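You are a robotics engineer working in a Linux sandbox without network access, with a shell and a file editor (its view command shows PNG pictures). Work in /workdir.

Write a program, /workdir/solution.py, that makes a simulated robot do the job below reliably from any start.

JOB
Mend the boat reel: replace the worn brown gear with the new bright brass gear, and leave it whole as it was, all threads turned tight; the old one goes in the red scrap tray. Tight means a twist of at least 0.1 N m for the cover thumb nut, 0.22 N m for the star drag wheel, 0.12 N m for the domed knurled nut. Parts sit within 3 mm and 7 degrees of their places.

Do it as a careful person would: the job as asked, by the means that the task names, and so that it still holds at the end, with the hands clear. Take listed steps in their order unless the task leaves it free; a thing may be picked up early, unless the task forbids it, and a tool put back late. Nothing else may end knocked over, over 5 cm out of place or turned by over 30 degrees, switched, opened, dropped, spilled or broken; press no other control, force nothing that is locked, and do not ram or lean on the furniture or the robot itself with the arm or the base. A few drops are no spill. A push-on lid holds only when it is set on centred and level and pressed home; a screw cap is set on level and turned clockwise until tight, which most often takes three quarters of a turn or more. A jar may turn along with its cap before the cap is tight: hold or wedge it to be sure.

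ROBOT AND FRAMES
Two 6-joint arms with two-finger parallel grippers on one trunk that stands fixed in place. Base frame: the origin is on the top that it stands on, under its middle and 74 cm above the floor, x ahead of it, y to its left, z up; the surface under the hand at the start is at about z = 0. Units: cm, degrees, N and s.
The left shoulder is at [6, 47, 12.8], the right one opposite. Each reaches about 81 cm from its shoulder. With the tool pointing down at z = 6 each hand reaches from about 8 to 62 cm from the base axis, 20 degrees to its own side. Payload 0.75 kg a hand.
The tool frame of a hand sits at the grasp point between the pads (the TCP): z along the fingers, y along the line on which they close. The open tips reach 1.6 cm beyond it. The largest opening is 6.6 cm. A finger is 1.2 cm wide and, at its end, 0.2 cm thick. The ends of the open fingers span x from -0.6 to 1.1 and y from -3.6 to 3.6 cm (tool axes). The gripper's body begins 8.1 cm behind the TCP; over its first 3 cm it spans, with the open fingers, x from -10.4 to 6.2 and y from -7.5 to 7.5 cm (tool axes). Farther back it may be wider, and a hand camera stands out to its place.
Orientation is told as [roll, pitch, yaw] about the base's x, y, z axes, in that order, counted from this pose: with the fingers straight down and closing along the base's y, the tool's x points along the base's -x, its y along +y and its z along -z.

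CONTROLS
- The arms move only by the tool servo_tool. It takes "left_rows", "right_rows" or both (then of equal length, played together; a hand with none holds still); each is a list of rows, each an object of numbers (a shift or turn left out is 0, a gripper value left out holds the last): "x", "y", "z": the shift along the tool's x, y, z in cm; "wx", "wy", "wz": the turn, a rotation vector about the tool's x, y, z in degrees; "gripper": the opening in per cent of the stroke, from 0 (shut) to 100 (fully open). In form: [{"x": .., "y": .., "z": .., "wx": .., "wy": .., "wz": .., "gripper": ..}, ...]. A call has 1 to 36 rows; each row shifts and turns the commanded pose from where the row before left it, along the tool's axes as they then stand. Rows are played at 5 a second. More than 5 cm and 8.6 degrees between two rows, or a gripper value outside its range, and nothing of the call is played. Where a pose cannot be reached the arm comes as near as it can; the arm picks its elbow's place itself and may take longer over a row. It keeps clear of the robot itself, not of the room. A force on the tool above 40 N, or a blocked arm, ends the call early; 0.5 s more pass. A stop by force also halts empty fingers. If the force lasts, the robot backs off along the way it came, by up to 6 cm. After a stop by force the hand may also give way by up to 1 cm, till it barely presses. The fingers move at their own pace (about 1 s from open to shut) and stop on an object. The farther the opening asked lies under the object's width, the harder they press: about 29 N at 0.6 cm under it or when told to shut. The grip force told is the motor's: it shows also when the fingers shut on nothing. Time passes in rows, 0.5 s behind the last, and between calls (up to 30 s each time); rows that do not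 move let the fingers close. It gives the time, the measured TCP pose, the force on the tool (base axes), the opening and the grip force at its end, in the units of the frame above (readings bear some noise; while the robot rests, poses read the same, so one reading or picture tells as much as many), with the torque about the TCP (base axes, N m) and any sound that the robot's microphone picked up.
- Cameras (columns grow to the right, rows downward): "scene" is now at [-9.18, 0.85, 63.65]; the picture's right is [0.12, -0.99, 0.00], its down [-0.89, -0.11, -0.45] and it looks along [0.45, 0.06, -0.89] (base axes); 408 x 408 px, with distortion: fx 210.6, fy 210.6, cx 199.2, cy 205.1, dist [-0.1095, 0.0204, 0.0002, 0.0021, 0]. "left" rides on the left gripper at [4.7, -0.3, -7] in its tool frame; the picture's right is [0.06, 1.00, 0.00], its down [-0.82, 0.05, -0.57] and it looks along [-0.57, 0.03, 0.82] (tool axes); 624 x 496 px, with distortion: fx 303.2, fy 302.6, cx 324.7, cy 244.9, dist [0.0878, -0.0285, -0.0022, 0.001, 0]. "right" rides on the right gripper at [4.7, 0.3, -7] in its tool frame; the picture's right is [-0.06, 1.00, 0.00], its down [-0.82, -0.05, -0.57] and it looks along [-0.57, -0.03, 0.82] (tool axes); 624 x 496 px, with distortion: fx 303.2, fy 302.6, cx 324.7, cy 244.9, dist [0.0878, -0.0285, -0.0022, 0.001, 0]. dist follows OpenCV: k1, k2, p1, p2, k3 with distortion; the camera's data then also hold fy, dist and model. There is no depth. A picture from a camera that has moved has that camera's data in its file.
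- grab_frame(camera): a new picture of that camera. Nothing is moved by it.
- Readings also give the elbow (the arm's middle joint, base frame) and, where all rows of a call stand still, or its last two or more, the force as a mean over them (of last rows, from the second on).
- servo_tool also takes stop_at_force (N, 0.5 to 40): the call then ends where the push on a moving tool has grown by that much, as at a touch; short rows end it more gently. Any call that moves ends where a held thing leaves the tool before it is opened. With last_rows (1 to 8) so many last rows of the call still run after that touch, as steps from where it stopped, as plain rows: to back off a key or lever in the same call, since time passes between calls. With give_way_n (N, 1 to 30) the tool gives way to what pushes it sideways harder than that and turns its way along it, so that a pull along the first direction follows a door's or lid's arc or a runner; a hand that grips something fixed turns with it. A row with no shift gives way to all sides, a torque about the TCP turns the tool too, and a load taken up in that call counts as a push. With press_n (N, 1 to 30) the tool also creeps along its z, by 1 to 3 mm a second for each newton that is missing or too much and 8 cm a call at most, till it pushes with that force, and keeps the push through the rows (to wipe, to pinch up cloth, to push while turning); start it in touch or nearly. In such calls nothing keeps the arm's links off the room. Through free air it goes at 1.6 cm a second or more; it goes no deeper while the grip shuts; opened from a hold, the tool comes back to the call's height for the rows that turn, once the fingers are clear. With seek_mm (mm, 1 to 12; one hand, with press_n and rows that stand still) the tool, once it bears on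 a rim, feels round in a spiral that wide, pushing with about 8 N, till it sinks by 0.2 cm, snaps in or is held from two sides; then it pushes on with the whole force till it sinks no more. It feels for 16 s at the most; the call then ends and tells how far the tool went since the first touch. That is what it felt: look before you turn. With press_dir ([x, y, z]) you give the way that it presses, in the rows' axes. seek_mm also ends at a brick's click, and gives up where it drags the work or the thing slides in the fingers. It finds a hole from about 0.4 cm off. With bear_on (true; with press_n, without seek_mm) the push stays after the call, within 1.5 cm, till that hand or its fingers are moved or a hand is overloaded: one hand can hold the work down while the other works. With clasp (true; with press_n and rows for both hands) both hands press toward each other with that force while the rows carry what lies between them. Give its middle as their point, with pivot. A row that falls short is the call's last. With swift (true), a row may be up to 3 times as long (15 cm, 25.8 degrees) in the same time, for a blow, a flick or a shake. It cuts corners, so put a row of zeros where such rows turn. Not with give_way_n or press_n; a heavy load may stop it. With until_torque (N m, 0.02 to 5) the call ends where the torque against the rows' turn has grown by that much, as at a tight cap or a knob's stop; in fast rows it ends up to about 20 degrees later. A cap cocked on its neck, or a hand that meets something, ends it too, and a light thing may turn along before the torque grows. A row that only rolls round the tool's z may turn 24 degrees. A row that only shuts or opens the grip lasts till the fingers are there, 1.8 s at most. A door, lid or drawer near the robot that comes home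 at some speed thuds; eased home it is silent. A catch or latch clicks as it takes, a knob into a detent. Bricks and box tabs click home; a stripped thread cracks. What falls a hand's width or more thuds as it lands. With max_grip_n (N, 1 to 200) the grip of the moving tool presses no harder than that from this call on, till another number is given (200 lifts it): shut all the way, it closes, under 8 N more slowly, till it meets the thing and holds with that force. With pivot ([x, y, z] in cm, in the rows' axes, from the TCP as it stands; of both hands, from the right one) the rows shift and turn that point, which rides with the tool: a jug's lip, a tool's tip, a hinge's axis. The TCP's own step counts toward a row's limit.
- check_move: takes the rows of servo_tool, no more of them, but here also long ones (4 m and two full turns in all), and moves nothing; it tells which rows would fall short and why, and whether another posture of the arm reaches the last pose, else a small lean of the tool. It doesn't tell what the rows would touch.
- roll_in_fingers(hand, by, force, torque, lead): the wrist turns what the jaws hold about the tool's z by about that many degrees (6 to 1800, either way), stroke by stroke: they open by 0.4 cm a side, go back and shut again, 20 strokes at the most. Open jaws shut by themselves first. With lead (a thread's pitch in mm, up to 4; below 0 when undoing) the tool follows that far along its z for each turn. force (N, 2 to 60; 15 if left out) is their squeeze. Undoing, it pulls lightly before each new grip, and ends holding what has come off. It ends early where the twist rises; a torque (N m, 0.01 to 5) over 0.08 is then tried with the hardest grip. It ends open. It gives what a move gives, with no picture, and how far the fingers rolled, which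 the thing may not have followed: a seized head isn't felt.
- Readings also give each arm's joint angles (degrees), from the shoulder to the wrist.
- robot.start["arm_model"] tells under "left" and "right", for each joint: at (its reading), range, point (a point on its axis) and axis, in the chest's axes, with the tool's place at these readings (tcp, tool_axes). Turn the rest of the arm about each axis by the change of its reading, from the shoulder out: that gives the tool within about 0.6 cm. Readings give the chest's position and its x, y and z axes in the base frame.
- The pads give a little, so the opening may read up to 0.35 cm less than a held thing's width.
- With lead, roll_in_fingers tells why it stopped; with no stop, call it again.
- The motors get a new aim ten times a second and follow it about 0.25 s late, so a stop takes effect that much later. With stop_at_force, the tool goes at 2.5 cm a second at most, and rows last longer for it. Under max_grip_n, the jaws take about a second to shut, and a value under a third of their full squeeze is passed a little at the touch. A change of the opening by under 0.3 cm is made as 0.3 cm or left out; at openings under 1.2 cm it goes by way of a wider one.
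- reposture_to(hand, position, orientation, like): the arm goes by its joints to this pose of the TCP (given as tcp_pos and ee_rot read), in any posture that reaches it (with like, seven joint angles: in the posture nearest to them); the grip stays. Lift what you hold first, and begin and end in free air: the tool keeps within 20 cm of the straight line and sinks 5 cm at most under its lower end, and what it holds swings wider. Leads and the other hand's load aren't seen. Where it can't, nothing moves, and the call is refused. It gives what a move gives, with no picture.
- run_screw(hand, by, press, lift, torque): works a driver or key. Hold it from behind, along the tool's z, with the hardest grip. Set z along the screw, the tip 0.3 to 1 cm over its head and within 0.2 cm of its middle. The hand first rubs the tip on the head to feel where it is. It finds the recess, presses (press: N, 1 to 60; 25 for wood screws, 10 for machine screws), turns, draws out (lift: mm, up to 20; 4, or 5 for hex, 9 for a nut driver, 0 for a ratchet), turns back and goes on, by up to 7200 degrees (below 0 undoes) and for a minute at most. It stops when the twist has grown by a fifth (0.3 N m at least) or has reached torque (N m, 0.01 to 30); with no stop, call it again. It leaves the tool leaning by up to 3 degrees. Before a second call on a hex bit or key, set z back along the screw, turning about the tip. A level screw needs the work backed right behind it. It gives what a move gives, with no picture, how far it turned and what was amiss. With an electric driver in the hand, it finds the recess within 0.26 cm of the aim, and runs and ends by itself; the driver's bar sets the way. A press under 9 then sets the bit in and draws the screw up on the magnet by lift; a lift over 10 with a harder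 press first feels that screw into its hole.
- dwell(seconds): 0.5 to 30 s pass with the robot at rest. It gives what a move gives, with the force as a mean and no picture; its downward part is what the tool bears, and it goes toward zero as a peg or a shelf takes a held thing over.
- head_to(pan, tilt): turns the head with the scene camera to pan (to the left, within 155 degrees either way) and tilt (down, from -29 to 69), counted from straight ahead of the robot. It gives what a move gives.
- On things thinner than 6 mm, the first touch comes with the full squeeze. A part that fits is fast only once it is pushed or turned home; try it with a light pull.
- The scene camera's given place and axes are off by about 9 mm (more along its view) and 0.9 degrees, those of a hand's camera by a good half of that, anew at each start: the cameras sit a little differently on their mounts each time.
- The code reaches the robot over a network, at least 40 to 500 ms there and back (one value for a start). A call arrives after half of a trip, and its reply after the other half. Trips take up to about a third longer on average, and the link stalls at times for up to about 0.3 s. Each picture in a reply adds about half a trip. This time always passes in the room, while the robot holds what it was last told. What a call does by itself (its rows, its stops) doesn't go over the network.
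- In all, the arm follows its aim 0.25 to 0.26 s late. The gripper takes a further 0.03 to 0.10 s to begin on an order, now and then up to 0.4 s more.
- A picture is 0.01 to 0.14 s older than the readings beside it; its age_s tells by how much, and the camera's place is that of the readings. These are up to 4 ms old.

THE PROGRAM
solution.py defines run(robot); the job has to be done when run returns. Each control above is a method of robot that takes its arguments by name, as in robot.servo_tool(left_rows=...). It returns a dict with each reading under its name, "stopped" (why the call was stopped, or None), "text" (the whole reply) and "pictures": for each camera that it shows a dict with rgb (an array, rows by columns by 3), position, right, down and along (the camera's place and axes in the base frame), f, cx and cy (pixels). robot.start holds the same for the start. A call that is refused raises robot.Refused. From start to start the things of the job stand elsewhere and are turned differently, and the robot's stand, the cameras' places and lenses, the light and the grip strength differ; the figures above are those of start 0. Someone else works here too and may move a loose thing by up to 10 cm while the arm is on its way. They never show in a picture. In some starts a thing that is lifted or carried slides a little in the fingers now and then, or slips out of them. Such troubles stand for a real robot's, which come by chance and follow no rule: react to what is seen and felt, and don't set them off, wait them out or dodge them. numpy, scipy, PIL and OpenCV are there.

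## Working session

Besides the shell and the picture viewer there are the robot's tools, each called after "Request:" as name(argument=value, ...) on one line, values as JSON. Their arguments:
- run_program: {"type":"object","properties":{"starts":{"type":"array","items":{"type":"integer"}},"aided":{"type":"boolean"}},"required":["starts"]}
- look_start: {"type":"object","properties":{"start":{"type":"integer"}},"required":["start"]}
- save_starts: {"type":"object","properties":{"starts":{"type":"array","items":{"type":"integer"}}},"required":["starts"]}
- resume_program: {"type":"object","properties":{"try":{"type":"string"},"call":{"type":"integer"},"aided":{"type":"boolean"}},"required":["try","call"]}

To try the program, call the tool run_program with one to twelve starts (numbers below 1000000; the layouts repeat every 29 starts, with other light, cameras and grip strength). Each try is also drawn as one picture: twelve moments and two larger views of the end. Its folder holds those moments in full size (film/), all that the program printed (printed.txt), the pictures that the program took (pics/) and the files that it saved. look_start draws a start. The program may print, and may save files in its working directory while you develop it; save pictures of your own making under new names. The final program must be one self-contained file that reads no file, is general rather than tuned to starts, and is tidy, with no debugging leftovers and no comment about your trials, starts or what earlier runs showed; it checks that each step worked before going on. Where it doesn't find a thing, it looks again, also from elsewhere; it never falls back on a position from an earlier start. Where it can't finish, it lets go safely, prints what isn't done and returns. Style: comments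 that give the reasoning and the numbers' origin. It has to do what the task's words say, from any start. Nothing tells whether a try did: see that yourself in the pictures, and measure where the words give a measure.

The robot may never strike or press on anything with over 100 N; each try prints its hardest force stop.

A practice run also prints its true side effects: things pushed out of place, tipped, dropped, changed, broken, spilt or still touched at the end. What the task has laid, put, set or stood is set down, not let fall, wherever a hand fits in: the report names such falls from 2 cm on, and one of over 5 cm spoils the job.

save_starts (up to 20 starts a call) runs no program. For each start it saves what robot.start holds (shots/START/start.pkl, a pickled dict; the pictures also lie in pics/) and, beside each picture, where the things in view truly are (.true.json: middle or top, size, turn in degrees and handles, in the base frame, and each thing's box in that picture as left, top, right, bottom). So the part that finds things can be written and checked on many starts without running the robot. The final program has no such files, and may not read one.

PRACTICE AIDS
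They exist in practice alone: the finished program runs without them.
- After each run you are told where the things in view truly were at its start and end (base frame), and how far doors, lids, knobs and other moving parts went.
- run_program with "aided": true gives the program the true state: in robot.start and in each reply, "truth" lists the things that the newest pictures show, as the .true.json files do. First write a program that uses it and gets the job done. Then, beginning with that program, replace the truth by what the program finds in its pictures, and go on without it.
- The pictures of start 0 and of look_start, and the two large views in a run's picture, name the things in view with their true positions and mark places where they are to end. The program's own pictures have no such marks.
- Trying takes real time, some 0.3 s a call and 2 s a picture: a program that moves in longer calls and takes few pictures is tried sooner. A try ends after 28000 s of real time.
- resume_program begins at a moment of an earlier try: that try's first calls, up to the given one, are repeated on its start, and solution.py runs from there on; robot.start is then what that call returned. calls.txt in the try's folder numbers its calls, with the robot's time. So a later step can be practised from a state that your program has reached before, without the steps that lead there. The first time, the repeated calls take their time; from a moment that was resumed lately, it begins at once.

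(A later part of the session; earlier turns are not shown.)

```bash
cd /workdir && ls && wc -l src/*.py && cat final.sh mk.sh && diff -r backup/src_082 src
```

```text
__pycache__
backup
dev
final.sh
m.png
m2.png
mk.sh
pics
runs
shots
solution.py
src
start0
summ.py
   113 src/a_geom.py
   293 src/b_arm.py
   381 src/c_vision.py
   119 src/d_models.py
    61 src/e_eye.py
   177 src/f_bench.py
   802 src/g_job.py
    14 src/h_run.py
  1960 total
#!/bin/bash
cd /workdir; python3 - <<'PY'
import glob,re
s='\n\n\n'.join(''.join(l for l in open(f) if not l.rstrip().endswith('#D')).strip('\n') for f in sorted(glob.glob('src/[a-h]_*.py')))+'\n'
open('solution.py','w').write(s)
PY
python3 -m py_compile solution.py; grep -n "log(\|truth\|view\.name\|peek" solution.py | grep -v np.log; wc -l solution.py
#!/bin/bash
cd /workdir; cat src/[a-g]_*.py dev/hooks.py "$@" > solution.py; python3 -m py_compile solution.py
diff -r backup/src_082/f_bench.py src/f_bench.py
39a40,45
>     def specks(self):
>         """The middles of the small things that lie by themselves on the bare bench."""
>         _, _, sizes, middles = cv2.connectedComponentsWithStats((~self.bare).astype(np.uint8))
>         areas = sizes[:, cv2.CC_STAT_AREA] * CELL ** 2
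>         return [CELLS[0, 0] + [x * CELL, y * CELL, 0] for y, x in middles[(0.7 < areas) & (areas < 20)]]
> 
diff -r backup/src_082/g_job.py src/g_job.py
59,60c59,61
<         """Until a part is picked up, these keep where it was sighted and what was tried in vain."""
<         self.leads, self.leads_taken, self.failed_grips, self.failed_hands, self.failed_spots = [], [], [], [], []
---
>         """Until a part is picked up, these keep where it has been, where it was sighted and what was tried in vain."""
>         self.places, self.leads, self.leads_taken = [], [], []
>         self.failed_grips, self.failed_hands, self.failed_spots = [], [], []
199a201,213
>     def mistakable(self, part, m, view):
>         """Which share of the part at that pose lies in line with another part of its colour."""
>         eye, tint = view.place[:3, 3], TINTS[part.solids[0].stuff]
>         rays = apply(m, (part.points[::5] + part.middle) / 2) - eye
>         hits = np.zeros(len(rays), bool)
>         for other in self.parts:
>             if other is not part and other.where in ("reel", "bench"):
>                 back = inv(self.reel @ other.pose if other.where == "reel" else other.pose)
>                 for solid in other.solids:
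>                     if TINTS.get(solid.stuff) == tint:
>                         hits |= np.isfinite(solid.entry(apply(back, eye), rays @ back[:3, :3].T))
>         return hits.mean()
> 
206c220
<         log('onbench', view.name, part.name, round(fit.evidence, 2), apply(found, part.middle), 'lean', round(lean_of(found)), truth(self, part))  #D
---
>         log('onbench', view.name, part.name, round(fit.evidence, 2), round(self.mistakable(part, found, view), 2), apply(found, part.middle), 'lean', round(lean_of(found)), truth(self, part))  #D
209c223,224
<         if fit.evidence < (0.4 if moved else 0.32 if part.tumbled else 0.2):
---
>         evidence = fit.evidence - 0.35 * self.mistakable(part, found, view)
>         if evidence < (0.4 if moved else 0.32 if part.tumbled else 0.2):
213a229,253
>     def search_views(self, part):
>         """Round the places where the part has been, then all over the bench; until it shows on its pin."""
>         for place in self.places[::-1]:
>             self.use(self.hands_for(place, TRAVEL)[0])
>             hand, above = self.hand, off_post(np.r_[place[:2], TRAVEL])
>             for goal in filter(hand.can_go, [hand.down_at(above, wrist) for wrist in (0, 120, -120)]):
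>                 hand.grip(STROKE)
>                 hand.travel(goal)
>                 view = self.look()
>                 if spacing(place, self.reel[:3, 3]) < 8 and self.see_on_pin(part, view):
>                     return
>                 yield view
>         for overview in self.surveys():
>             # A nut is too small in this view to be told by its outline, but it shows as a speck.
>             room = self.room_from_parts()
>             for speck in overview.specks() if self.places and part.radius < 2 else []:
>                 if room[cell_of(speck)] > 2.5 and spacing(speck, self.places[-1]) < 25:
>                     self.leads.append((0.72, resting(part, speck, pose())))
>             yield overview.view
>         for hand in self.hands:
>             self.use(hand)
>             for x in (4, 18, 32):
>                 hand.travel(hand_down((x, 20 * hand.sign, 26)))
>                 yield self.look()
> 
215c255
<         """Look for a lost part: on its pin, round where it was last, then all over the bench."""
---
>         """Look for a lost part, till there is a lead that is worth a close look."""
224,242c264,265
< 
<         def views():
<             if part.pose is not None:
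<                 last = part.pose[:3, 3]
<                 above = off_post(np.r_[last[:2], TRAVEL])
<                 for goal in filter(self.hand.can_go, [self.hand.down_at(above, wrist) for wrist in (0, 120, -120)]):
<                     self.hand.grip(STROKE)
<                     self.hand.travel(goal)
<                     view = self.look()
<                     if spacing(last, self.reel[:3, 3]) < 8 and self.see_on_pin(part, view):
<                         return
<                     yield view
<             for overview in self.surveys():
<                 yield overview.view
<             for hand in self.hands:
<                 self.use(hand)
<                 for x in (4, 18, 32):
<                     hand.travel(hand_down((x, 20 * hand.sign, 26)))
<                     yield self.look()
---
>         if part.pose is not None and not self.leads_taken:
>             self.places = [part.pose[:3, 3]]
247,248c270,272
<         def promise(lead):      # a place that came to nothing before is less likely
<             return lead[0] - 0.12 * sum(spacing(middle(lead), taken) < 2 for taken in self.leads_taken)
---
>         def promise(lead):      # less likely are a place far from the last, and one that came to nothing before
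>             far = min([max(spacing(middle(lead), place) - 10, 0) for place in self.places], default=0)
>             return lead[0] - 0.005 * far - 0.12 * sum(spacing(middle(lead), taken) < 2 for taken in self.leads_taken)
250c274
<         for view in views():
---
>         for count, view in enumerate(self.search_views(part)):
252,254c276,277
<             for score, m in sightings_of(part, view, tiles, allowed):
<                 far = 0 if part.pose is None else max(spacing(m[:3, 3], part.pose[:3, 3]) - 10, 0)
<                 self.leads.append((score - 0.005 * far, m))
---
>             self.leads += [(score - 0.4 * self.mistakable(part, m, view), m)
>                            for score, m in sightings_of(part, view, tiles, allowed)]
256,257c279,280
<             log('search', part.name, getattr(view, 'name', 'scene'), [(round(float(s), 2), m[:3, 3], round(lean_of(m))) for s, m in self.leads[-1:]], truth(self, part))  #D
<             if self.leads and promise(self.leads[-1]) > 0.62:
---
>             log('search', part.name, getattr(view, 'name', 'scene'), [(round(float(promise((s, m))), 2), m[:3, 3], round(lean_of(m))) for s, m in self.leads[-1:]], truth(self, part))  #D
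>             if self.leads and promise(self.leads[-1]) > (0.75 if count < 3 * len(self.places) else 0.62):
405a429
>         self.places = [place for place in self.places[:1] if spacing(place, goal[:3, 3]) > 5] + [goal[:3, 3]]
```

```bash
cd /workdir && sed -n 1,430p src/g_job.py
```

```text
# ----------------------------------------------------------------------------
# The job
# ----------------------------------------------------------------------------

SWEEP = 160.0       # a stroke takes the wrist from this angle to its opposite
PITCH_LIMIT = 45    # pitched farther, the hand's bracket would meet the bench
HANDLE_LEAD = 17    # the domed nut binds on the handle up to so many degrees before its seat
SHIFTS = 0.12 * np.array([(1, 0), (-1, 0), (0, 1), (0, -1)])    # about the play of a part on its pin
# Distance from the shaft, height and wrist angle: unlike enough to tell the joints' offsets apart.
VIEWPOINTS = [(16, 20.5, 0), (7, 23, 50), (0, 21, -60), (12, 20, -25), (0, 21, -15), (3, 21, 100)]
# Rail, camera, bracket and wrist, as the other hand's camera shows them. Each is drawn out
# backward, so that it also covers the hand's way in.
HAND_SOLIDS = [Solid("black", back, front, box(*sides), edges="") for back, front, sides in (
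    (-17, -7, (-2.8, 2.5, -7.5, 7.5)), (-16, -7, (0, 6.2, -1.2, 1.2)),
    (-21, -10, (-10.8, 0, -2.8, 2.8)), (-31, -10, (-4, 4, -4, 4)))]


def crowding(hand_pose, opening, things):
    """How much the parts of the hand lack of 2 cm of room; things are balls: x, y, z, radius."""
    at = apply(inv(hand_pose), things[:, :3])
    return sum(max(2 - (solid.gaps(at) - things[:, 3]).min(), 0) ** 3 for solid in finger_solids(opening) + HAND_SOLIDS)


def strain(wrist):
    return (wrist / SWEEP) ** 2 + 15 * (abs(wrist) > SWEEP)


def pitched(grip, degrees):
    """Swung about the line through the pads, which hold a part 1.2 cm beyond the TCP."""
    return backed(grip @ pose((0, 0, 1.2), rot([0, np.radians(degrees), 0])), 1.2)


def turns_in_fingers():
    """A knock swings a part about the line through the pads, or twists it a little between them."""
    return [pitched(pose(), swing) for swing in range(-30, 31, 10)] + [upright(yaw=7), upright(yaw=-7)]


def clear_of(ground, grip):
    """Raised until the corners of the fingertips are off the ground."""
    return raised(grip, max(0, ground - apply(grip, [(-0.6, 0, 1.6), (1.0, 0, 1.5)])[:, 2].min()))


class Job:
    def __init__(self, robot):
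        self.robot = robot
        self.hands = [Hand(robot, "left"), Hand(robot, "right")]
        self.hand = None
        self.parts = reel_parts()
        *self.stack, self.worn, self.new = self.parts
        self.dome, self.handle = self.stack[:2]
        self.handle.lead = HANDLE_LEAD
        self.new.is_at("lost", None)
        self.reel = self.overview = self.tray = None
        self.scene_error = pose()
        self.forget_attempts()

    def forget_attempts(self):
        """Until a part is picked up, these keep where it has been, where it was sighted and what was tried in vain."""
        self.places, self.leads, self.leads_taken = [], [], []
        self.failed_grips, self.failed_hands, self.failed_spots = [], [], []

    # ---- getting one's bearings

    def reel_solids(self, without=None):
        return FRAME + [solid for part in self.parts if part.where == "reel" and part is not without
                        for solid in placed(part.solids, part.pose)]

    def stand_aside(self, hand):
        """Out of the other arm's way and the scene camera's view, and above the leaflets."""
        goal = hand_down((28, 40 * hand.sign, 32))
        if spacing(hand.pose[:3, 3], goal[:3, 3]) > 3:
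            hand.travel(goal)

    def survey(self, pan=0, tilt=65):
        for hand in self.hands:
            self.stand_aside(hand)
        self.robot.head_to(pan=pan, tilt=tilt)
        view = View(self.robot.grab_frame(camera="scene")["pictures"]["scene"])
        view.place = self.scene_error @ view.place
        self.overview = Overview(view)
        return self.overview

    def surveys(self):
        for pan, tilt in ((0, 65), (20, 55), (-20, 55)):
            yield self.survey(pan, tilt)

    def find_reel(self):
        for overview in self.surveys():
            self.reel = overview.reel(self.reel_solids())
            if self.reel is not None:
                break
        else:
            raise Trouble("the reel is not to be seen")
        self.hands.sort(key=lambda hand: spacing(hand.shoulder, self.reel[:3, 3]) - 2.5 * hand.sign)
        self.use(self.hands[0])
        self.scene_error = self.hand.reel @ inv(self.reel)
        self.reel = self.hand.reel
        overview.view.place = self.scene_error @ overview.view.place
        self.overview = Overview(overview.view)

    def use(self, hand):
        for other in self.hands:
            if other is not hand:
                self.stand_aside(other)
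        self.hand = hand
        if hand.reel is None:
            self.calibrate(hand)

    def calibrate(self, hand):
        """The readings are degrees off, so each arm first studies its fingers and the reel."""
        reel = self.reel
        inward = unit((hand.shoulder - reel[:3, 3]) * [1, 1, 0])

        def go(back, height, wrist):
            hand.move(hand.down_at(reel[:3, 3] + back * inward + [0, 0, height], wrist * hand.sign))

        for wrist in (0, -90, 90):
            go(22, 24, wrist)
            quality = hand.calibrate_camera()
            log('cam', hand.side, quality, d6(hand.mount))  #D
            if quality > 0.7:
                break
        for viewpoint in VIEWPOINTS:
            go(*viewpoint)
            view = hand.look()
            m, solids = inv(view.place) @ reel, self.reel_solids()
            start = slide(view, m, solids, view.screens, 60)[0]
            fit = Fit(view, start, solids, view.screens, m, np.array([2, 2, 2, 4, 4, 4]))
            if fit.quality > 0.55:
                hand.sightings.append((hand.joints, fit.m, fit.firmness))
                reel = hand.calibrate_joints(reel)
            log('calib', view.name, round(fit.quality, 2), d6(inv(m @ pose([0,0,14])) @ fit.m @ pose([0,0,14])), np.degrees(hand.offsets), d6(reel)[[0,1,5]])  #D
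            if len(hand.sightings) == 5:
                break
        if len(hand.sightings) < 3:
            raise Trouble(f"the {hand.side} camera does not make out the reel")
        if hand is not self.hands[0]:       # the second arm takes over the first one's frame
            hand.frame, reel = self.reel @ inv(reel), self.reel
        hand.reel = reel

    # ---- close looks

    def look(self):
        """A picture from the hand at work; it also tells how a held part lies in the fingers."""
        view = self.hand.look()
        for part in self.parts:
            if part.where == "hand":
                if not self.hand.holds(part):
                    raise Trouble(f"the {part.name} has slipped")
                self.see_in_hand(part, view)
        return view

    def see_in_hand(self, part, view):
        """Renew a held part's pose. It is taken to have slid, or else turned, only if that fits clearly better."""
        mount = self.hand.mount

        def fit(m, doubt=2):
            return Fit(view, m, part.solids, view.screens, m, doubt * np.array([0.25, 0.25, 0.2, 3, 3, 3]))

        def sought(m):
            return fit(slide(view, m, part.solids, view.screens, 30)[0])

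        best = fit(inv(mount) @ part.pose, 1)
        if best.quality < 0.65:
            slid = [sought(pose((0, 0, depth)) @ inv(mount) @ part.pose) for depth in (0, 0.3, 0.6)]
            best = max([best] + slid, key=lambda f: f.quality + 0.08 * (f is best))
        if best.quality < 0.62:
            turned = [fit(sought(inv(mount) @ turn @ part.pose).m) for turn in turns_in_fingers()]
            best = max([best] + turned, key=lambda f: f.quality + 0.17 * (f is best))
        log('inhand', view.name, part.name, round(best.quality, 2), d6(inv(part.pose) @ mount @ best.m))  #D
        if best.quality > 0.3:
            part.pose = mount @ best.m
        view.screens += placed(part.solids, best.m)

    def see_reel(self):
        """Renew the reel's pose: what is left of the arm's errors changes with its posture."""
        view, solids = self.look(), self.reel_solids()
        m = inv(view.place) @ self.hand.reel
        start = slide(view, m, solids, view.screens, 8)[0]
        fit = Fit(view, start, solids, view.screens, m, np.array([0.2, 0.2, 0.2, 0.5, 0.5, 0.5]))
        log('reel', view.name, round(fit.quality, 2), d6(inv(m @ pose([0,0,14])) @ fit.m @ pose([0,0,14])))  #D
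        if fit.quality > 0.55:
            self.hand.reel = view.place @ fit.m
        return view

    def see_on_pin(self, part, view):
        """Is the part on its pin? If so, its pose there is renewed."""
        reel = inv(view.place) @ self.hand.reel
        screens = view.screens + placed(self.reel_solids(part), reel)
        turns = np.arange(-part.period / 2, part.period / 2, 6) if 0 < part.period < 360 else [0]
        guesses = [reel @ part.seat @ upright((0, 0, z), yaw) for z in (0, 0.4, 0.8, 1.4) for yaw in turns]
        guesses.sort(key=lambda m: -slide(view, m, part.solids, screens, 2)[1])
        fits = [Fit(view, m, part.solids, screens, m, np.array([0.04, 0.04, 0.4, 3, 3, 10])) for m in guesses[:4]]
        fit = max(fits, key=lambda f: f.quality)
        log('onpin', view.name, part.name, round(fit.quality, 2), d6(inv(reel @ part.seat) @ fit.m), truth(self, part))  #D
        if fit.quality > 0.5:
            part.is_at("reel", inv(reel) @ fit.m)
        return fit.quality > 0.5

    def mistakable(self, part, m, view):
        """Which share of the part at that pose lies in line with another part of its colour."""
        eye, tint = view.place[:3, 3], TINTS[part.solids[0].stuff]
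        rays = apply(m, (part.points[::5] + part.middle) / 2) - eye
        hits = np.zeros(len(rays), bool)
        for other in self.parts:
            if other is not part and other.where in ("reel", "bench"):
                back = inv(self.reel @ other.pose if other.where == "reel" else other.pose)
                for solid in other.solids:
                    if TINTS.get(solid.stuff) == tint:
                        hits |= np.isfinite(solid.entry(apply(back, eye), rays @ back[:3, :3].T))
        return hits.mean()

    def see_on_bench(self, part, radius):
        """Is the part within that many cm of where it is thought to be? If so, its pose is renewed."""
        view, ledges = self.look(), placed(self.reel_solids(), self.hand.reel)
        view.screens += placed(ledges, inv(view.place))
        fit = locate(view, part, radius, ledges)
        found = view.place @ fit.m
        log('onbench', view.name, part.name, round(fit.evidence, 2), round(self.mistakable(part, found, view), 2), apply(found, part.middle), 'lean', round(lean_of(found)), truth(self, part))  #D
        # A clear view gives 0.5 to 0.8. A faint outline will do only just where the part was expected.
        moved = spacing(apply(found, part.middle), apply(part.pose, part.middle)) > 0.6
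        evidence = fit.evidence - 0.35 * self.mistakable(part, found, view)
        if evidence < (0.4 if moved else 0.32 if part.tumbled else 0.2):
            return False
        part.pose = found
        return True

    def search_views(self, part):
        """Round the places where the part has been, then all over the bench; until it shows on its pin."""
        for place in self.places[::-1]:
            self.use(self.hands_for(place, TRAVEL)[0])
            hand, above = self.hand, off_post(np.r_[place[:2], TRAVEL])
            for goal in filter(hand.can_go, [hand.down_at(above, wrist) for wrist in (0, 120, -120)]):
                hand.grip(STROKE)
                hand.travel(goal)
                view = self.look()
                if spacing(place, self.reel[:3, 3]) < 8 and self.see_on_pin(part, view):
                    return
                yield view
        for overview in self.surveys():
            # A nut is too small in this view to be told by its outline, but it shows as a speck.
            room = self.room_from_parts()
            for speck in overview.specks() if self.places and part.radius < 2 else []:
                if room[cell_of(speck)] > 2.5 and spacing(speck, self.places[-1]) < 25:
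                    self.leads.append((0.72, resting(part, speck, pose())))
            yield overview.view
        for hand in self.hands:
            self.use(hand)
            for x in (4, 18, 32):
                hand.travel(hand_down((x, 20 * hand.sign, 26)))
                yield self.look()

    def search(self, part):
        """Look for a lost part, till there is a lead that is worth a close look."""
        allowed = (~self.overview.foreign | (spacing(CELLS, self.reel[:3, 3]) < 15)) & (self.room_from_parts() > 0.6)
        allowed &= np.hypot(np.maximum(CELLS[..., 0], 0), CELLS[..., 1]) > 6     # under the head's post
        allowed &= self.overview.bare.mean(1).cumsum()[:, None] > 0.5       # the bench's rear edge
        allowed &= np.any([spacing(CELLS, hand.shoulder) < REACH + 2 for hand in self.hands], 0)
        tiles = CELLS[::6, ::6].reshape(-1, 3) + [0, 0, 0.4]
        for solid in placed(self.reel_solids(), self.reel):
            tops = np.c_[tiles[:, :2], np.full(len(tiles), solid.corners[:, 2].max())]
            tiles = np.where((solid.gaps(tops) < 0.05)[:, None], np.maximum(tiles, tops), tiles)
        if part.pose is not None and not self.leads_taken:
            self.places = [part.pose[:3, 3]]

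        def middle(lead):
            return apply(lead[1], part.middle)

        def promise(lead):      # less likely are a place far from the last, and one that came to nothing before
            far = min([max(spacing(middle(lead), place) - 10, 0) for place in self.places], default=0)
            return lead[0] - 0.005 * far - 0.12 * sum(spacing(middle(lead), taken) < 2 for taken in self.leads_taken)

        for count, view in enumerate(self.search_views(part)):
            view.screens += placed(self.reel_solids(), inv(view.place) @ self.reel)
            self.leads += [(score - 0.4 * self.mistakable(part, m, view), m)
                           for score, m in sightings_of(part, view, tiles, allowed)]
            self.leads.sort(key=promise)
            log('search', part.name, getattr(view, 'name', 'scene'), [(round(float(promise((s, m))), 2), m[:3, 3], round(lean_of(m))) for s, m in self.leads[-1:]], truth(self, part))  #D
            if self.leads and promise(self.leads[-1]) > (0.75 if count < 3 * len(self.places) else 0.62):
                break
        if part.where == "lost" and self.leads:
            part.is_at("bench", self.leads[-1][1])
            self.leads_taken.append(middle(self.leads[-1]))
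            self.leads = [lead for lead in self.leads if spacing(middle(lead), self.leads_taken[-1]) > 2]
        if part.where == "lost":
            raise Trouble(f"the {part.name} is nowhere to be seen")

    # ---- choosing places and grips

    def room_from_parts(self):
        points = [point for p in self.parts if p.where == "bench" for point in apply(p.pose, p.points[::5])]
        return np.min([spacing(CELLS, point) for point in points + [0]], 0)

    def free_spots(self, part, hands):
        """Bare bench that these hands reach, with room for the part, the fingers and the hand; the best first."""
        room = cv2.distanceTransform(self.overview.bare.astype(np.uint8), cv2.DIST_L2, 5) * CELL
        room = np.minimum(room, self.room_from_parts() - 0.7)
        # The hand's body sweeps 10.4 cm round its axis, 9.7 cm above the fingertips; the leaflet
        # stands behind the reel, and the bench ends behind the post. A pitched hand needs more room.
        shaft, wanted = self.reel[:3, 3], 1.3 if abs(part.skew) < 25 else 6
        tall = np.vstack([apply(self.reel, solid.corners[::4]) for solid in self.reel_solids()])
        margins = [np.full(room.shape, wanted), room - max(part.radius, 2.6), spacing(CELLS, 0) - 13,
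                   shaft[0] + 7 - CELLS[..., 0], CELLS[..., 0] + 3]
        margins += [spacing(CELLS, point) - 10.4 for point in tall[tall[:, 2] > 9.7]]
        for hand in hands:
            margins += [spacing(CELLS, hand.shoulder) - 17, (56.5 - spacing(CELLS, hand.shoulder)) * wanted / 1.3]
        merit = np.min(margins, 0) - 0.01 * spacing(CELLS, shaft) - 0.05 * room
        merit -= sum(spacing(CELLS, spot) < 4 for spot in self.failed_spots)
        for _ in range(12):
            spot = CELLS.reshape(-1, 3)[merit.argmax()]
            log('spot', part.name, spot, np.min(margins, 0).ravel()[merit.argmax()])  #D
            yield spot
            merit[spacing(CELLS, spot) < 4] = -np.inf

    def obstacles(self, part, place):
        """What stands round a part at that place, as balls: the head's post, the arms' feet, the
        reel, the other parts, and whatever else covers the bench (a board, the tray, a leaflet)."""
        balls = [(*post_at(z), 3) for z in range(0, 45, 3)] + [(*point, 1.5, 1.5) for point in circle(3.8)]
        balls += [(*hand.shoulder[:2], z, 9) for hand in self.hands for z in (0, 6, 12)]
        points = [apply(self.reel, np.vstack([solid.corners, solid.samples[:, :3]])[::3])
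                  for solid in self.reel_solids()]
        points += [apply(p.pose, p.points[::5]) for p in self.parts if p.where == "bench" and p is not part]
        away, covered = spacing(CELLS, place), ~self.overview.bare
        foreign = self.overview.foreign & (spacing(CELLS, self.reel[:3, 3]) > 15) & (away < 28)
        leaflets = foreign & (CELLS[..., 0] > self.reel[0, 3] + 18)
        points += [CELLS[covered & (away > part.radius + 1) & (away < 6)] + [0, 0, 0.5],
                   CELLS[covered & (away > 7) & (away < 18)][::7] + [0, 0, 1.5]]
        points = np.vstack(points + [CELLS[foreign][::11] + [0, 0, 6], CELLS[leaflets][::11] + [0, 0, 14]])
        return np.vstack([balls, np.c_[points, np.full(len(points), 0.3)]])

    def easiest(self, options, part, things):
        """Of (cost, hand poses): the first pose of the least crowded option that the arm can take.
        A cost of 70 means that some part of the hand would be 2 cm deep in something."""
        def total(cost, goals):
            wrists = [abs(self.hand.wrist_at(goal)) + 180 - lean_of(goal) for goal in goals]
            cost += sum(map(strain, wrists)) + abs(self.hand.wrist_at(goals[0]) - self.hand.wrist) / 150
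            return cost + sum(crowding(goal, part.opening, things) for goal in goals)

        for cost, goals in sorted(((total(*option), option[1]) for option in options), key=lambda option: option[0]):
            if cost < 70 and all(map(self.hand.can_take, goals)):
                log('easiest', round(cost, 1), round(180 - lean_of(goals[0])), round(self.hand.wrist_at(goals[0])))  #D
                return goals[0]
        raise NoRoom(f"there is no room for the hand at the {part.name}")

    def drawback(self, part, grip):
        """What speaks against this grip at the reel. If the part keeps its heading, the wrist has to
        get there; and with its wide end toward the camera, the cover hides the reel."""
        wrist = abs(self.hand.wrist_at(self.hand.reel @ part.seat @ upright(yaw=part.lead) @ grip))
        hides = part.solids is COVER and grip[1, 0] > 0
        return part.keyed * ((wrist / SWEEP) ** 2 + 15 * (wrist > WRIST_RANGE - 4)) + 4 * hides

    def best_grip(self, part):
        """Along the part's axis if that can be; else pitched, so as to stand it up in few goes."""
        lying, middle = part.pose, apply(part.pose, part.middle)
        if abs(wrap(lean_of(lying), 90)) < 7:
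            lying = pose(middle) @ settled(lying) @ pose(-part.middle)
        ground, options = apply(lying, part.points)[:, 2].min(), []
        for grip in KNOB_GRIPS if part.solids is HANDLE and lean_of(lying) > 45 else part.grips:
            at_reel = self.drawback(part, grip)
            for swing in range(-180, 180, 15):
                goal, skew = clear_of(ground, pitched(lying @ grip, swing)), wrap(swing, part.flip)
                lean, goes = 180 - lean_of(goal), (skew != 0) + np.ceil((abs(skew) - PITCH_LIMIT) / 90)
                if lean < PITCH_LIMIT + 1 and abs(goal[2, 1]) < (0.5 if skew == 0 else 0.25):
                    failures = sum(np.linalg.norm(rotvec(inv(failed) @ goal)) < 0.4 for failed in self.failed_grips)
                    options.append((at_reel + 8 * goes + lean / 60 + 8 * failures, [goal]))
        return self.easiest(options, part, self.obstacles(part, middle))

    def best_release(self, part, spot):
        """Where the hand sets its part down as near to upright as it can. If that is on its
        side, there has to be room for the grip that then stands it up."""
        hand, options = self.hand, []
        left_over = 90 * np.sign(part.skew) * np.ceil((abs(part.skew) - PITCH_LIMIT - 10) / 90)
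        for wrist in range(-120, 121, 15):
            level = hand.down_at(spot + [0, 0, 2], wrist)
            lying = resting(part, spot, settled(pitched(level, part.skew - left_over) @ part.pose))
            later = [pitched(level, -PITCH_LIMIT * np.sign(left_over))] if left_over else []
            options.append((0, [clear_of(spot[2], lying @ inv(part.pose))] + later))
        return self.easiest(options, part, self.obstacles(part, spot))

    def grip_on_reel(self, part, wrist=0.0):
        """The grip on a part that sits on its pin, with the wrist as near to that angle as it can be."""
        hand = self.hand
        level = hand.reel @ upright([*part.seat[:2, 3], part.pose[2, 3]], yaw_of(part.pose))
        if not part.period:
            return hand.down_at((level @ part.grips[0])[:3, 3], wrist)
        return min((level @ grip for grip in part.grips),
                   key=lambda goal: abs(hand.wrist_at(goal) - wrist) + 360 * (abs(hand.wrist_at(goal)) > WRIST_RANGE))

    def hands_for(self, place, height):
        """Those that reach the place, or else the nearer one."""
        return ([hand for hand in self.hands if hand.reaches(hand.down_at([*place[:2], height], 0))]
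                or [min(self.hands, key=lambda hand: spacing(hand.shoulder, place))])

    # ---- at the bench

    def confirm(self, part, radius):
        if not self.see_on_bench(part, radius):
            part.is_at("lost", part.pose)
            raise Trouble(f"the {part.name} is not where it was")

    def look_down_on(self, part):
        """From as low as there is room for the level hand, and with a hand's width in view."""
        hand, middle = self.hand, apply(part.pose, part.middle)

        def above(height, wrist):       # drawn in so far that the way down to it is within reach, too
            return raised(hand.within_reach(hand.down_at(middle + [0, 0, height + APPROACH], wrist)), -APPROACH)

        options = [(height / 2 + abs(wrist) / 60, [above(height, wrist)])
                   for height in (8, 12, 16, 20) for wrist in range(-120, 121, 30)]
        hand.grip(STROKE)
        hand.travel(self.easiest(options, part, self.obstacles(part, middle)))
        self.confirm(part, 3)

    def pick_up(self, part):
        hand = self.hand
        self.look_down_on(part)
        goal = self.best_grip(part)
        for _ in range(3):
            if abs(hand.wrist_at(goal) - hand.wrist_at(hand.pose)) > 30 or lean_of(inv(hand.pose) @ goal) > 30:
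                hand.travel(backed(goal, 3.6))
            else:
                hand.move(backed(goal, 3.6))
            self.confirm(part, 1.5)
            goal, before = self.best_grip(part), goal
            if np.abs(to_six(inv(before) @ goal)).max() < 0.4:
                break
        self.failed_grips.append(goal)
        self.places = [place for place in self.places[:1] if spacing(place, goal[:3, 3]) > 5] + [goal[:3, 3]]
        hand.grip(part.opening)
```

```bash
cd /workdir && sed -n 430,802p src/g_job.py; cat src/h_run.py
```

```text
        hand.grip(part.opening)
        hand.move(backed(goal, 3), backed(goal, 1.8))
        hand.reach_down(part, goal, 0.12, 0.2)
        hand.close_on(part)
        off_centre = apply(inv(hand.pose), goal[:3, 3])[1]      # the closing jaws have taken that out
        part.is_at("hand", pose((0, -off_centre, 0)) @ inv(hand.pose) @ part.pose)
        self.forget_attempts()
        log('picked', part.name, hand.width, d6(inv(goal) @ hand.pose), 'skew', round(part.skew))  #D
        hand.move(raised(hand.pose, 1.5), step=0.5)

    def fetch(self, part, hands):
        """Get the part into one of these hands, held along its axis. If they do not reach it, or
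        have failed three times, the other hand brings it nearer. A fallen part is set down and taken
        anew until it stands upright."""
        for _ in range(6):
            if part.where == "bench":
                self.use(min(self.hands_for(part.pose[:3, 3], 7),
                             key=lambda hand: self.failed_hands.count(hand) + 2.5 * (hand not in hands)))
                self.failed_hands.append(self.hand)
                self.pick_up(part)
            askew = abs(part.skew) > 10
            if self.hand in hands and not askew:
                return
            self.lay_aside(part, [self.hand] if self.hand in hands or abs(part.skew) > 25 else self.hands)
        raise Trouble(f"the {part.name} does not stay upright")

    def lay_down(self, part, spot, ground):
        """Set the held part down, if a last look shows nothing but that ground at the spot."""
        hand = self.hand
        goal = self.best_release(part, spot)
        lying = goal @ part.pose
        hand.travel(hand_down(goal[:3, 3] + [0, 0, 9], yaw_of(goal)), roll=12)
        if self.look().share(ground, CELLS[spacing(CELLS, spot) < min(part.radius + 1.5, 4)] + [0, 0, spot[2]]) < 0.85:
            return False
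        goal = clear_of(spot[2], lying @ inv(part.pose))
        hand.move(backed(goal, 4), backed(goal, 1.8), step=1.5)
        if hand.holds(part) and hand.creep(backed(goal, 0.5), 0.45):
            hand.creep(backed(goal, -0.05), 0.2, play=1, force=10)
        if not hand.holds(part):
            raise Trouble(f"the {part.name} has slipped")
        released = hand.pose @ part.pose
        if hand.pose[2, 3] > goal[2, 3] + 0.9 and ground != "anything":
            return False
        hand.relax()
        part.tumbled = abs(part.skew) > 25
        part.is_at("bench", resting(part, [*apply(released, part.middle)[:2], spot[2]], settled(released)))
        hand.grip(part.opening)
        hand.move(backed(hand.pose, 1.5), backed(hand.pose, 4), step=1)
        log('laid', part.name, d6(released))  #D
        self.see_on_bench(part, 1.5)
        return True

    def lay_aside(self, part, hands, ground="bench"):
        for spot in self.free_spots(part, hands):
            with suppress(NoRoom):
                if self.lay_down(part, spot, ground):
                    return
                self.failed_spots.append(spot)
                break
        self.survey()       # the map is out of date
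        raise Trouble(f"there is no free place for the {part.name}")

    # ---- at the reel

    def reach_round(self, part, wrist=0.0):
        """Take hold of a part on the reel, after a look at it. If the picture does not show it
        (a white part in glare), the fingers have the last word."""
        hand = self.hand
        hand.grip(STROKE if part.period else part.opening)
        hand.travel(raised(self.grip_on_reel(part, wrist), 3.5))
        seen = self.see_on_pin(part, self.see_reel())
        goal = self.grip_on_reel(part, hand.wrist_at(hand.pose))
        hand.grip(part.opening)
        hand.move(raised(goal, 2))
        hand.reach_down(part, goal)
        try:
            hand.close_on(part)
        except Trouble:
            if not seen:
                part.is_at("lost", hand.reel @ part.seat)
            raise

    def regrip(self, part, wrist):
        """Let go, swing the wrist back and take hold again. The star's tips have to be met within
        a few degrees, so it is looked at each time."""
        hand = self.hand
        hand.grip(part.opening)
        hand.spin(hand.wrist_at(self.grip_on_reel(part, wrist)) - hand.wrist_at(hand.pose), part.crank)
        if part.period:
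            self.see_on_pin(part, self.look())
        hand.settle(self.grip_on_reel(part, hand.wrist_at(hand.pose)), 0.08, 0.15)
        hand.close_on(part)

    def turn(self, part, degrees, step, **options):
        """Turn the part on its thread; tells whether the twist ended it."""
        hand = self.hand
        before = hand.wrist
        stopped = hand.spin(degrees, part.crank, step, **options)
        turned = hand.wrist - before
        part.undone += turned
        part.pose = part.pose @ upright(yaw=turned)
        part.pose[2, 3] = part.seat[2, 3] + np.clip(PITCH * part.undone / 360, 0, part.thread)
        log('turn', part.name, round(turned), round(part.undone), options, 'Tz', hand.read('wrist_torque')[2], 'w', hand.width, (inv(hand.reel @ part.seat) @ hand.pose)[:3, 3], peek(self, part))  #D
        return bool(stopped and "torque" in stopped)

    def stroke(self, part, sense, **options):
        """One full swing of the wrist. The nearest grip on the star may lie half a period farther out."""
        self.regrip(part, -sense * (SWEEP - part.period / 2))
        return self.turn(part, sense * SWEEP - self.hand.wrist, 23, **options)

    def handle_angle(self):
        """How far the handle is seen to be turned from its place."""
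        self.hand.grip(STROKE)
        self.hand.travel(raised(self.grip_on_reel(self.handle, self.hand.wrist), 4))
        self.see_on_pin(self.handle, self.see_reel())
        return yaw_of(self.handle.pose)

    def crank(self, degrees):
        """Turn the handle on the shaft; a domed nut that binds on it goes along.

        Opened by 4 cm, the fingers fit between the nut and the knobs. They meet the bar from both
        sides 57 degrees beyond their usual grip, and are lowered 15 degrees short of that."""
        hand, handle, sense = self.hand, self.handle, np.sign(degrees)
        grip = self.grip_on_reel(handle, -60 * sense) @ pose((-0.3, 0, 0))      # the very tips are off centre
        goal = hand.reel @ upright(yaw=42 * sense) @ inv(hand.reel) @ grip
        hand.grip(4)
        hand.travel(raised(goal, 3.5))
        hand.move(raised(goal, 2))
        hand.reach_down(handle, goal)
        hand.relax()
        met = hand.wrist + wrap(yaw_of(goal) - yaw_of(hand.pose)) + 15 * sense
        for _ in range(3):      # the wrist gives by a few degrees
            if sense * (met + degrees - hand.wrist) > 1.5:
                hand.spin(met + degrees - hand.wrist, 0, 1.5)
                log('crank', round(met + degrees - hand.wrist, 1), hand.read('wrist_torque')[2], hand.read('wrist_force'), apply(inv(hand.pose) @ hand.reel, handle.seat[:3, 3]), peek(self, handle), peek(self, self.dome))  #D
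        handle.pose = handle.pose @ upright(yaw=hand.wrist - met)
        hand.spin(-12 * sense, 0, 3)
        hand.move(raised(hand.pose, 1.5), raised(hand.pose, 4), step=0.7)

    def unscrew(self, part):
        """Near the thread's end every stroke is followed by a pull, for a loose nut must not be let go."""
        self.turn(part, 30, 6)
        for _ in range(14):
            if part.undone > part.turns - 100 and self.lift(part, part.pose[2, 3] + 0.7):
                return
            if self.stroke(part, 1, until_torque=0.12) and part.undone < 120:       # the pads have only slipped
                part.undone = 0.0
                if part is self.dome:
                    self.withdraw(part)
                    self.crank(2 * HANDLE_LEAD)
                    self.handle_angle()
                break
        raise Trouble(f"the {part.name} does not come off its thread")

    def lift(self, part, height, force=16.0):
        """Draw the gripped part up its pin; False if it stays behind."""
        hand = self.hand
        on_reel = part.pose if part.where == "reel" else inv(hand.reel) @ hand.pose @ part.pose
        held = inv(hand.pose) @ hand.reel @ on_reel
        goal = hand_down(hand.pose[:3, 3] + [0, 0, height - on_reel[2, 3]], yaw_of(hand.pose))
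        lifted = hand.creep(goal, 0.5, 0.1, force) and hand.holds(part)
        log('lift', part.name, lifted, hand.width, hand.read('wrist_force'))  #D
        if lifted:
            part.is_at("hand", held)
            part.undone = part.turns
        return lifted

    def take_off(self, part):
        hand, wrist = self.hand, -SWEEP / 2 if part.thread else 0
        if part is self.dome:       # beside the bar: a fingertip on it would wedge the handle under the nut
            wrist = hand.wrist_at(self.grip_on_reel(self.handle, -SWEEP / 4))
        if part.keyed:
            wrist = hand.wrist_at(hand.reel @ part.seat @ min(part.grips, key=lambda grip: self.drawback(part, grip)))
        self.reach_round(part, wrist)
        if part.thread:
            self.unscrew(part)
        if not self.lift(part, (STUD_TOP if part.seat[0, 3] else SHAFT_TOP) + 0.5, force=25):
            raise Trouble(f"the {part.name} does not come off")

    def put_on(self, part):
        """Lower the held part onto its pin, as far as its seat or the start of its thread."""
        hand = self.hand
        wrist = SWEEP - 20 if part.thread and not part.period else 0
        yaw = min([part.lead] if part.keyed else np.arange(0, 360, part.period or 5),
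                  key=lambda yaw: abs(hand.wrist_at(hand.reel @ part.seat @ upright(yaw=yaw) @ inv(part.pose)) - wrist))
        rest = part.seat[2, 3] + part.thread

        def over(height, shift=(0, 0)):
            return hand.reel @ upright([*(part.seat[:2, 3] + shift), height], yaw) @ inv(part.pose)

        def reached():
            return inv(hand.reel) @ hand.pose @ part.pose

        def go(height, shift=(0, 0), step=0.3, play=0.0):       # along the pin, even if the hand leans
            return hand.creep(over(height, shift), step, play, axes=hand.reel[:3, :3] @ FINGERS_DOWN)

        def slide_home():       # on the way it may catch on a shoulder of the pin or on the cover's rim
            go(rest - 0.05, step=0.35, play=0.08)
            for aside in 1.5 * SHIFTS:
                if reached()[2, 3] > rest + 0.5:
                    log('caught', part.name, reached()[:3, 3] - part.seat[:3, 3], hand.read('wrist_force'))  #D
                    go(reached()[2, 3] + 0.4, aside, 0.2, play=0.08)
                    go(rest - 0.05, aside, 0.2, play=0.08)

        hand.travel(over(SHAFT_TOP + 1.2), roll=12)
        self.see_reel()
        for shift in ((0, 0), (0, 0), *SHIFTS):
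            if abs(reached()[2, 3] - part.pin_top - 1) > 0.6:
                go(part.pin_top + 0.8, step=0.6)
                self.see_reel()
            if abs(part.skew) > 10:
                raise Trouble(f"the {part.name} has swung round in the fingers")
            go(part.pin_top + 0.35, shift)
            hand.settle(over(part.pin_top + 0.25, shift), 0.05, 0.2)
            log('over', part.name, reached()[:3, 3] - part.seat[:3, 3])  #D
            entered = part.pin_top - 0.6
            if go(max(entered, rest - 0.1), shift, 0.2) and entered > rest:
                slide_home()
            log('lowered', part.name, d6(inv(part.seat) @ reached()), hand.read('wrist_force'), peek(self, part))  #D
            if not hand.holds(part):
                raise Trouble(f"the {part.name} has slipped")
            if reached()[2, 3] < rest + (0.2 if part.thread and not part.period else 0.5):
                hand.relax()
                part.is_at("reel", upright([*part.seat[:2, 3], rest], yaw_of(reached())))
                return
        raise Trouble(f"the {part.name} does not go onto its pin")

    def start_thread(self, part):
        """A nut sits on the very tip of its pin, so it is turned, under a light push, before it
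        is let go. A pull tells whether the thread has caught."""
        hand = self.hand
        hand.nudge(raised(hand.pose, -0.2))
        self.turn(part, -2 * SWEEP + 20, 15, until_torque=0.08)
        if self.lift(part, part.pose[2, 3] + 0.7):
            raise Trouble(f"the thread of the {part.name} has not caught")

    def screw_on(self, part):
        """Run it down in long strokes until it meets its seat, then tighten it slowly.

        The twist is reckoned from the motors and may be 0.05 N m off, so 1.8 times what is asked
        is aimed at (0.12 N m over at most); it has to be felt twice, from a slack start. A weak grip
        slips before that, and has then given all it can: it must still be felt to give a quarter over."""
        hand = self.hand
        for _ in range(12):
            if self.stroke(part, -1, until_torque=0.08) and part.undone < 90:
                break
        self.regrip(part, 60)
        felt = 0
        for share in (1.8, 1.8, 1.5, 1.5, 1.25, 1.25):
            twist = min(share * part.tight, part.tight + 0.12)
            felt += self.turn(part, -36, 2, until_torque=twist) and hand.holds(part)
            if felt == 2:
                if not part.period:     # some of that twist only rubs on the part below
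                    self.turn(part, -14, 1)
                part.undone = 0.0
                return
            hand.grip(hand.width + 0.7)
            hand.close_on(part)
        raise Trouble(f"the {part.name} does not come tight")

    def withdraw(self, part):
        hand = self.hand
        hand.grip(part.opening)
        hand.move(raised(hand.pose, 1.5), raised(self.grip_on_reel(part, hand.wrist), 3.5), step=0.7)

    # ---- the steps; each goes on from wherever its part now is

    def remove(self, part):
        if part.where == "reel":
            self.use(self.hands[0])
            self.take_off(part)
        self.fetch(part, self.hands[:1])
        self.lay_aside(part, self.hands[:1])

    def scrap(self, part):
        if self.tray is None:
            self.tray = next((tray for tray in map(Overview.tray, self.surveys()) if tray is not None), None)
            log('tray', self.tray)  #D
        if self.tray is None:
            raise Trouble("the scrap tray is not to be seen")
        hands = self.hands_for(self.tray, 7)
        if part.where == "reel":
            self.use(next((hand for hand in self.hands_for(self.reel[:3, 3], TRAVEL) if hand in hands), self.hands[0]))
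            self.take_off(part)
        self.fetch(part, hands)
        if not self.lay_down(part, self.tray, "red"):
            self.tray = None
            raise Trouble("the scrap tray is not where it was")

    def mount(self, part):
        if part.where == "reel" and part.thread:
            self.reach_round(part)
        else:
            if part.where == "reel":
                self.take_off(part)
            elif part.where == "hand":      # after a failed try it is set down, for a fresh grip
                self.lay_aside(part, [self.hand])
            self.fetch(part, self.hands_for(self.reel[:3, 3], TRAVEL) if part is self.new else self.hands[:1])
            self.put_on(part)
            if part.thread and not part.period:
                self.start_thread(part)
        if part.thread:
            self.screw_on(part)
        self.withdraw(part)
        seen = self.see_on_pin(part, self.see_reel())
        proud = part.pose[2, 3] > part.seat[2, 3] + 0.45 or lean_of(part.pose) > 6
        if seen and proud or part.keyed and not seen:       # glare may hide a small part, but not cover or handle
            raise Trouble(f"the {part.name} is not down on its seat")

    def fasten(self, dome):
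        """The domed nut binds on the handle before it is as far down as it was, and the pads slip at
        0.3 N m. So the handle was put on short of its place; turned there, it draws the nut home."""
        self.mount(dome)
        angle = self.handle_angle()
        if abs(angle - HANDLE_LEAD) > 6:
            self.crank(2 * HANDLE_LEAD)
            self.reach_round(dome)
            self.turn(dome, 60, 6)
            self.withdraw(dome)
            self.crank(HANDLE_LEAD - self.handle_angle())
            raise Trouble("the handle was pushed round")
        self.crank(-angle)
        if abs(self.handle_angle()) > 4:
            raise Trouble("the handle is not turned as it was")

    def inspect(self, part):
        """Somebody may have moved the worn gear in the meantime."""
        if part.where == "bench":
            self.use(self.hands_for(part.pose[:3, 3], 7)[0])
            self.look_down_on(part)
        if part.where != "bench" or spacing(apply(part.pose, part.middle), self.tray) > 4.5:
            self.scrap(part)

    def recover(self, part):
        """After a mishap: see whether the part is still held, and get the hand clear."""
        hand = self.hand
        if part.where == "hand" and not hand.holds(part):
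            part.is_at("lost", hand.pose @ part.pose)
        part.tumbled |= part.where == "lost"
        if part.where == "bench" and self.leads_taken:
            part.is_at("lost", part.pose)
        if part.where != "hand" and hand.width > 0.5:
            hand.grip(max(hand.width, part.opening))
        hand.move(backed(hand.pose, 1.5), backed(hand.pose, 3), *hand.way_up(backed(hand.pose, 3)), step=1)

    def do(self, step, part, tries=10):
        self.forget_attempts()
        for left in range(tries)[::-1]:
            try:
                if part.where == "lost":
                    self.search(part)
                return step(part)
            except (Trouble, self.robot.Refused) as trouble:
                log('TROUBLE', trouble)  #D
                self.recover(part)
                if not left:
                    raise

    def plan(self):
        return ([(self.remove, part) for part in self.stack] + [(self.scrap, self.worn)]
                + [(self.mount, part) for part in [self.new, *self.stack[:0:-1]]]
                + [(self.fasten, self.dome), (self.inspect, self.worn)])

    def leave(self):
        """Set down whatever is still held, and get both hands clear."""
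        for part in self.parts:
            for ground in ("bench", "bench", "anything", "anything"):
                if part.where == "hand" and self.hand.holds(part):
                    with suppress(Trouble, self.robot.Refused):
                        self.lay_aside(part, [self.hand], ground)
        for hand in self.hands * 2:
            with suppress(Trouble, self.robot.Refused):
                self.stand_aside(hand)


def run(robot):
    job = Job(robot)
    steps = job.plan()
    try:
        job.find_reel()
        while steps:
            job.do(*steps[0])
            steps.pop(0)
    except Exception as trouble:        # whatever it is, the hands must still let go safely
        print(f"Stopped, because {trouble}.")
        print("Not done:", ", ".join(f"{step.__name__} the {part.name}" for step, part in steps))
    job.leave()
```

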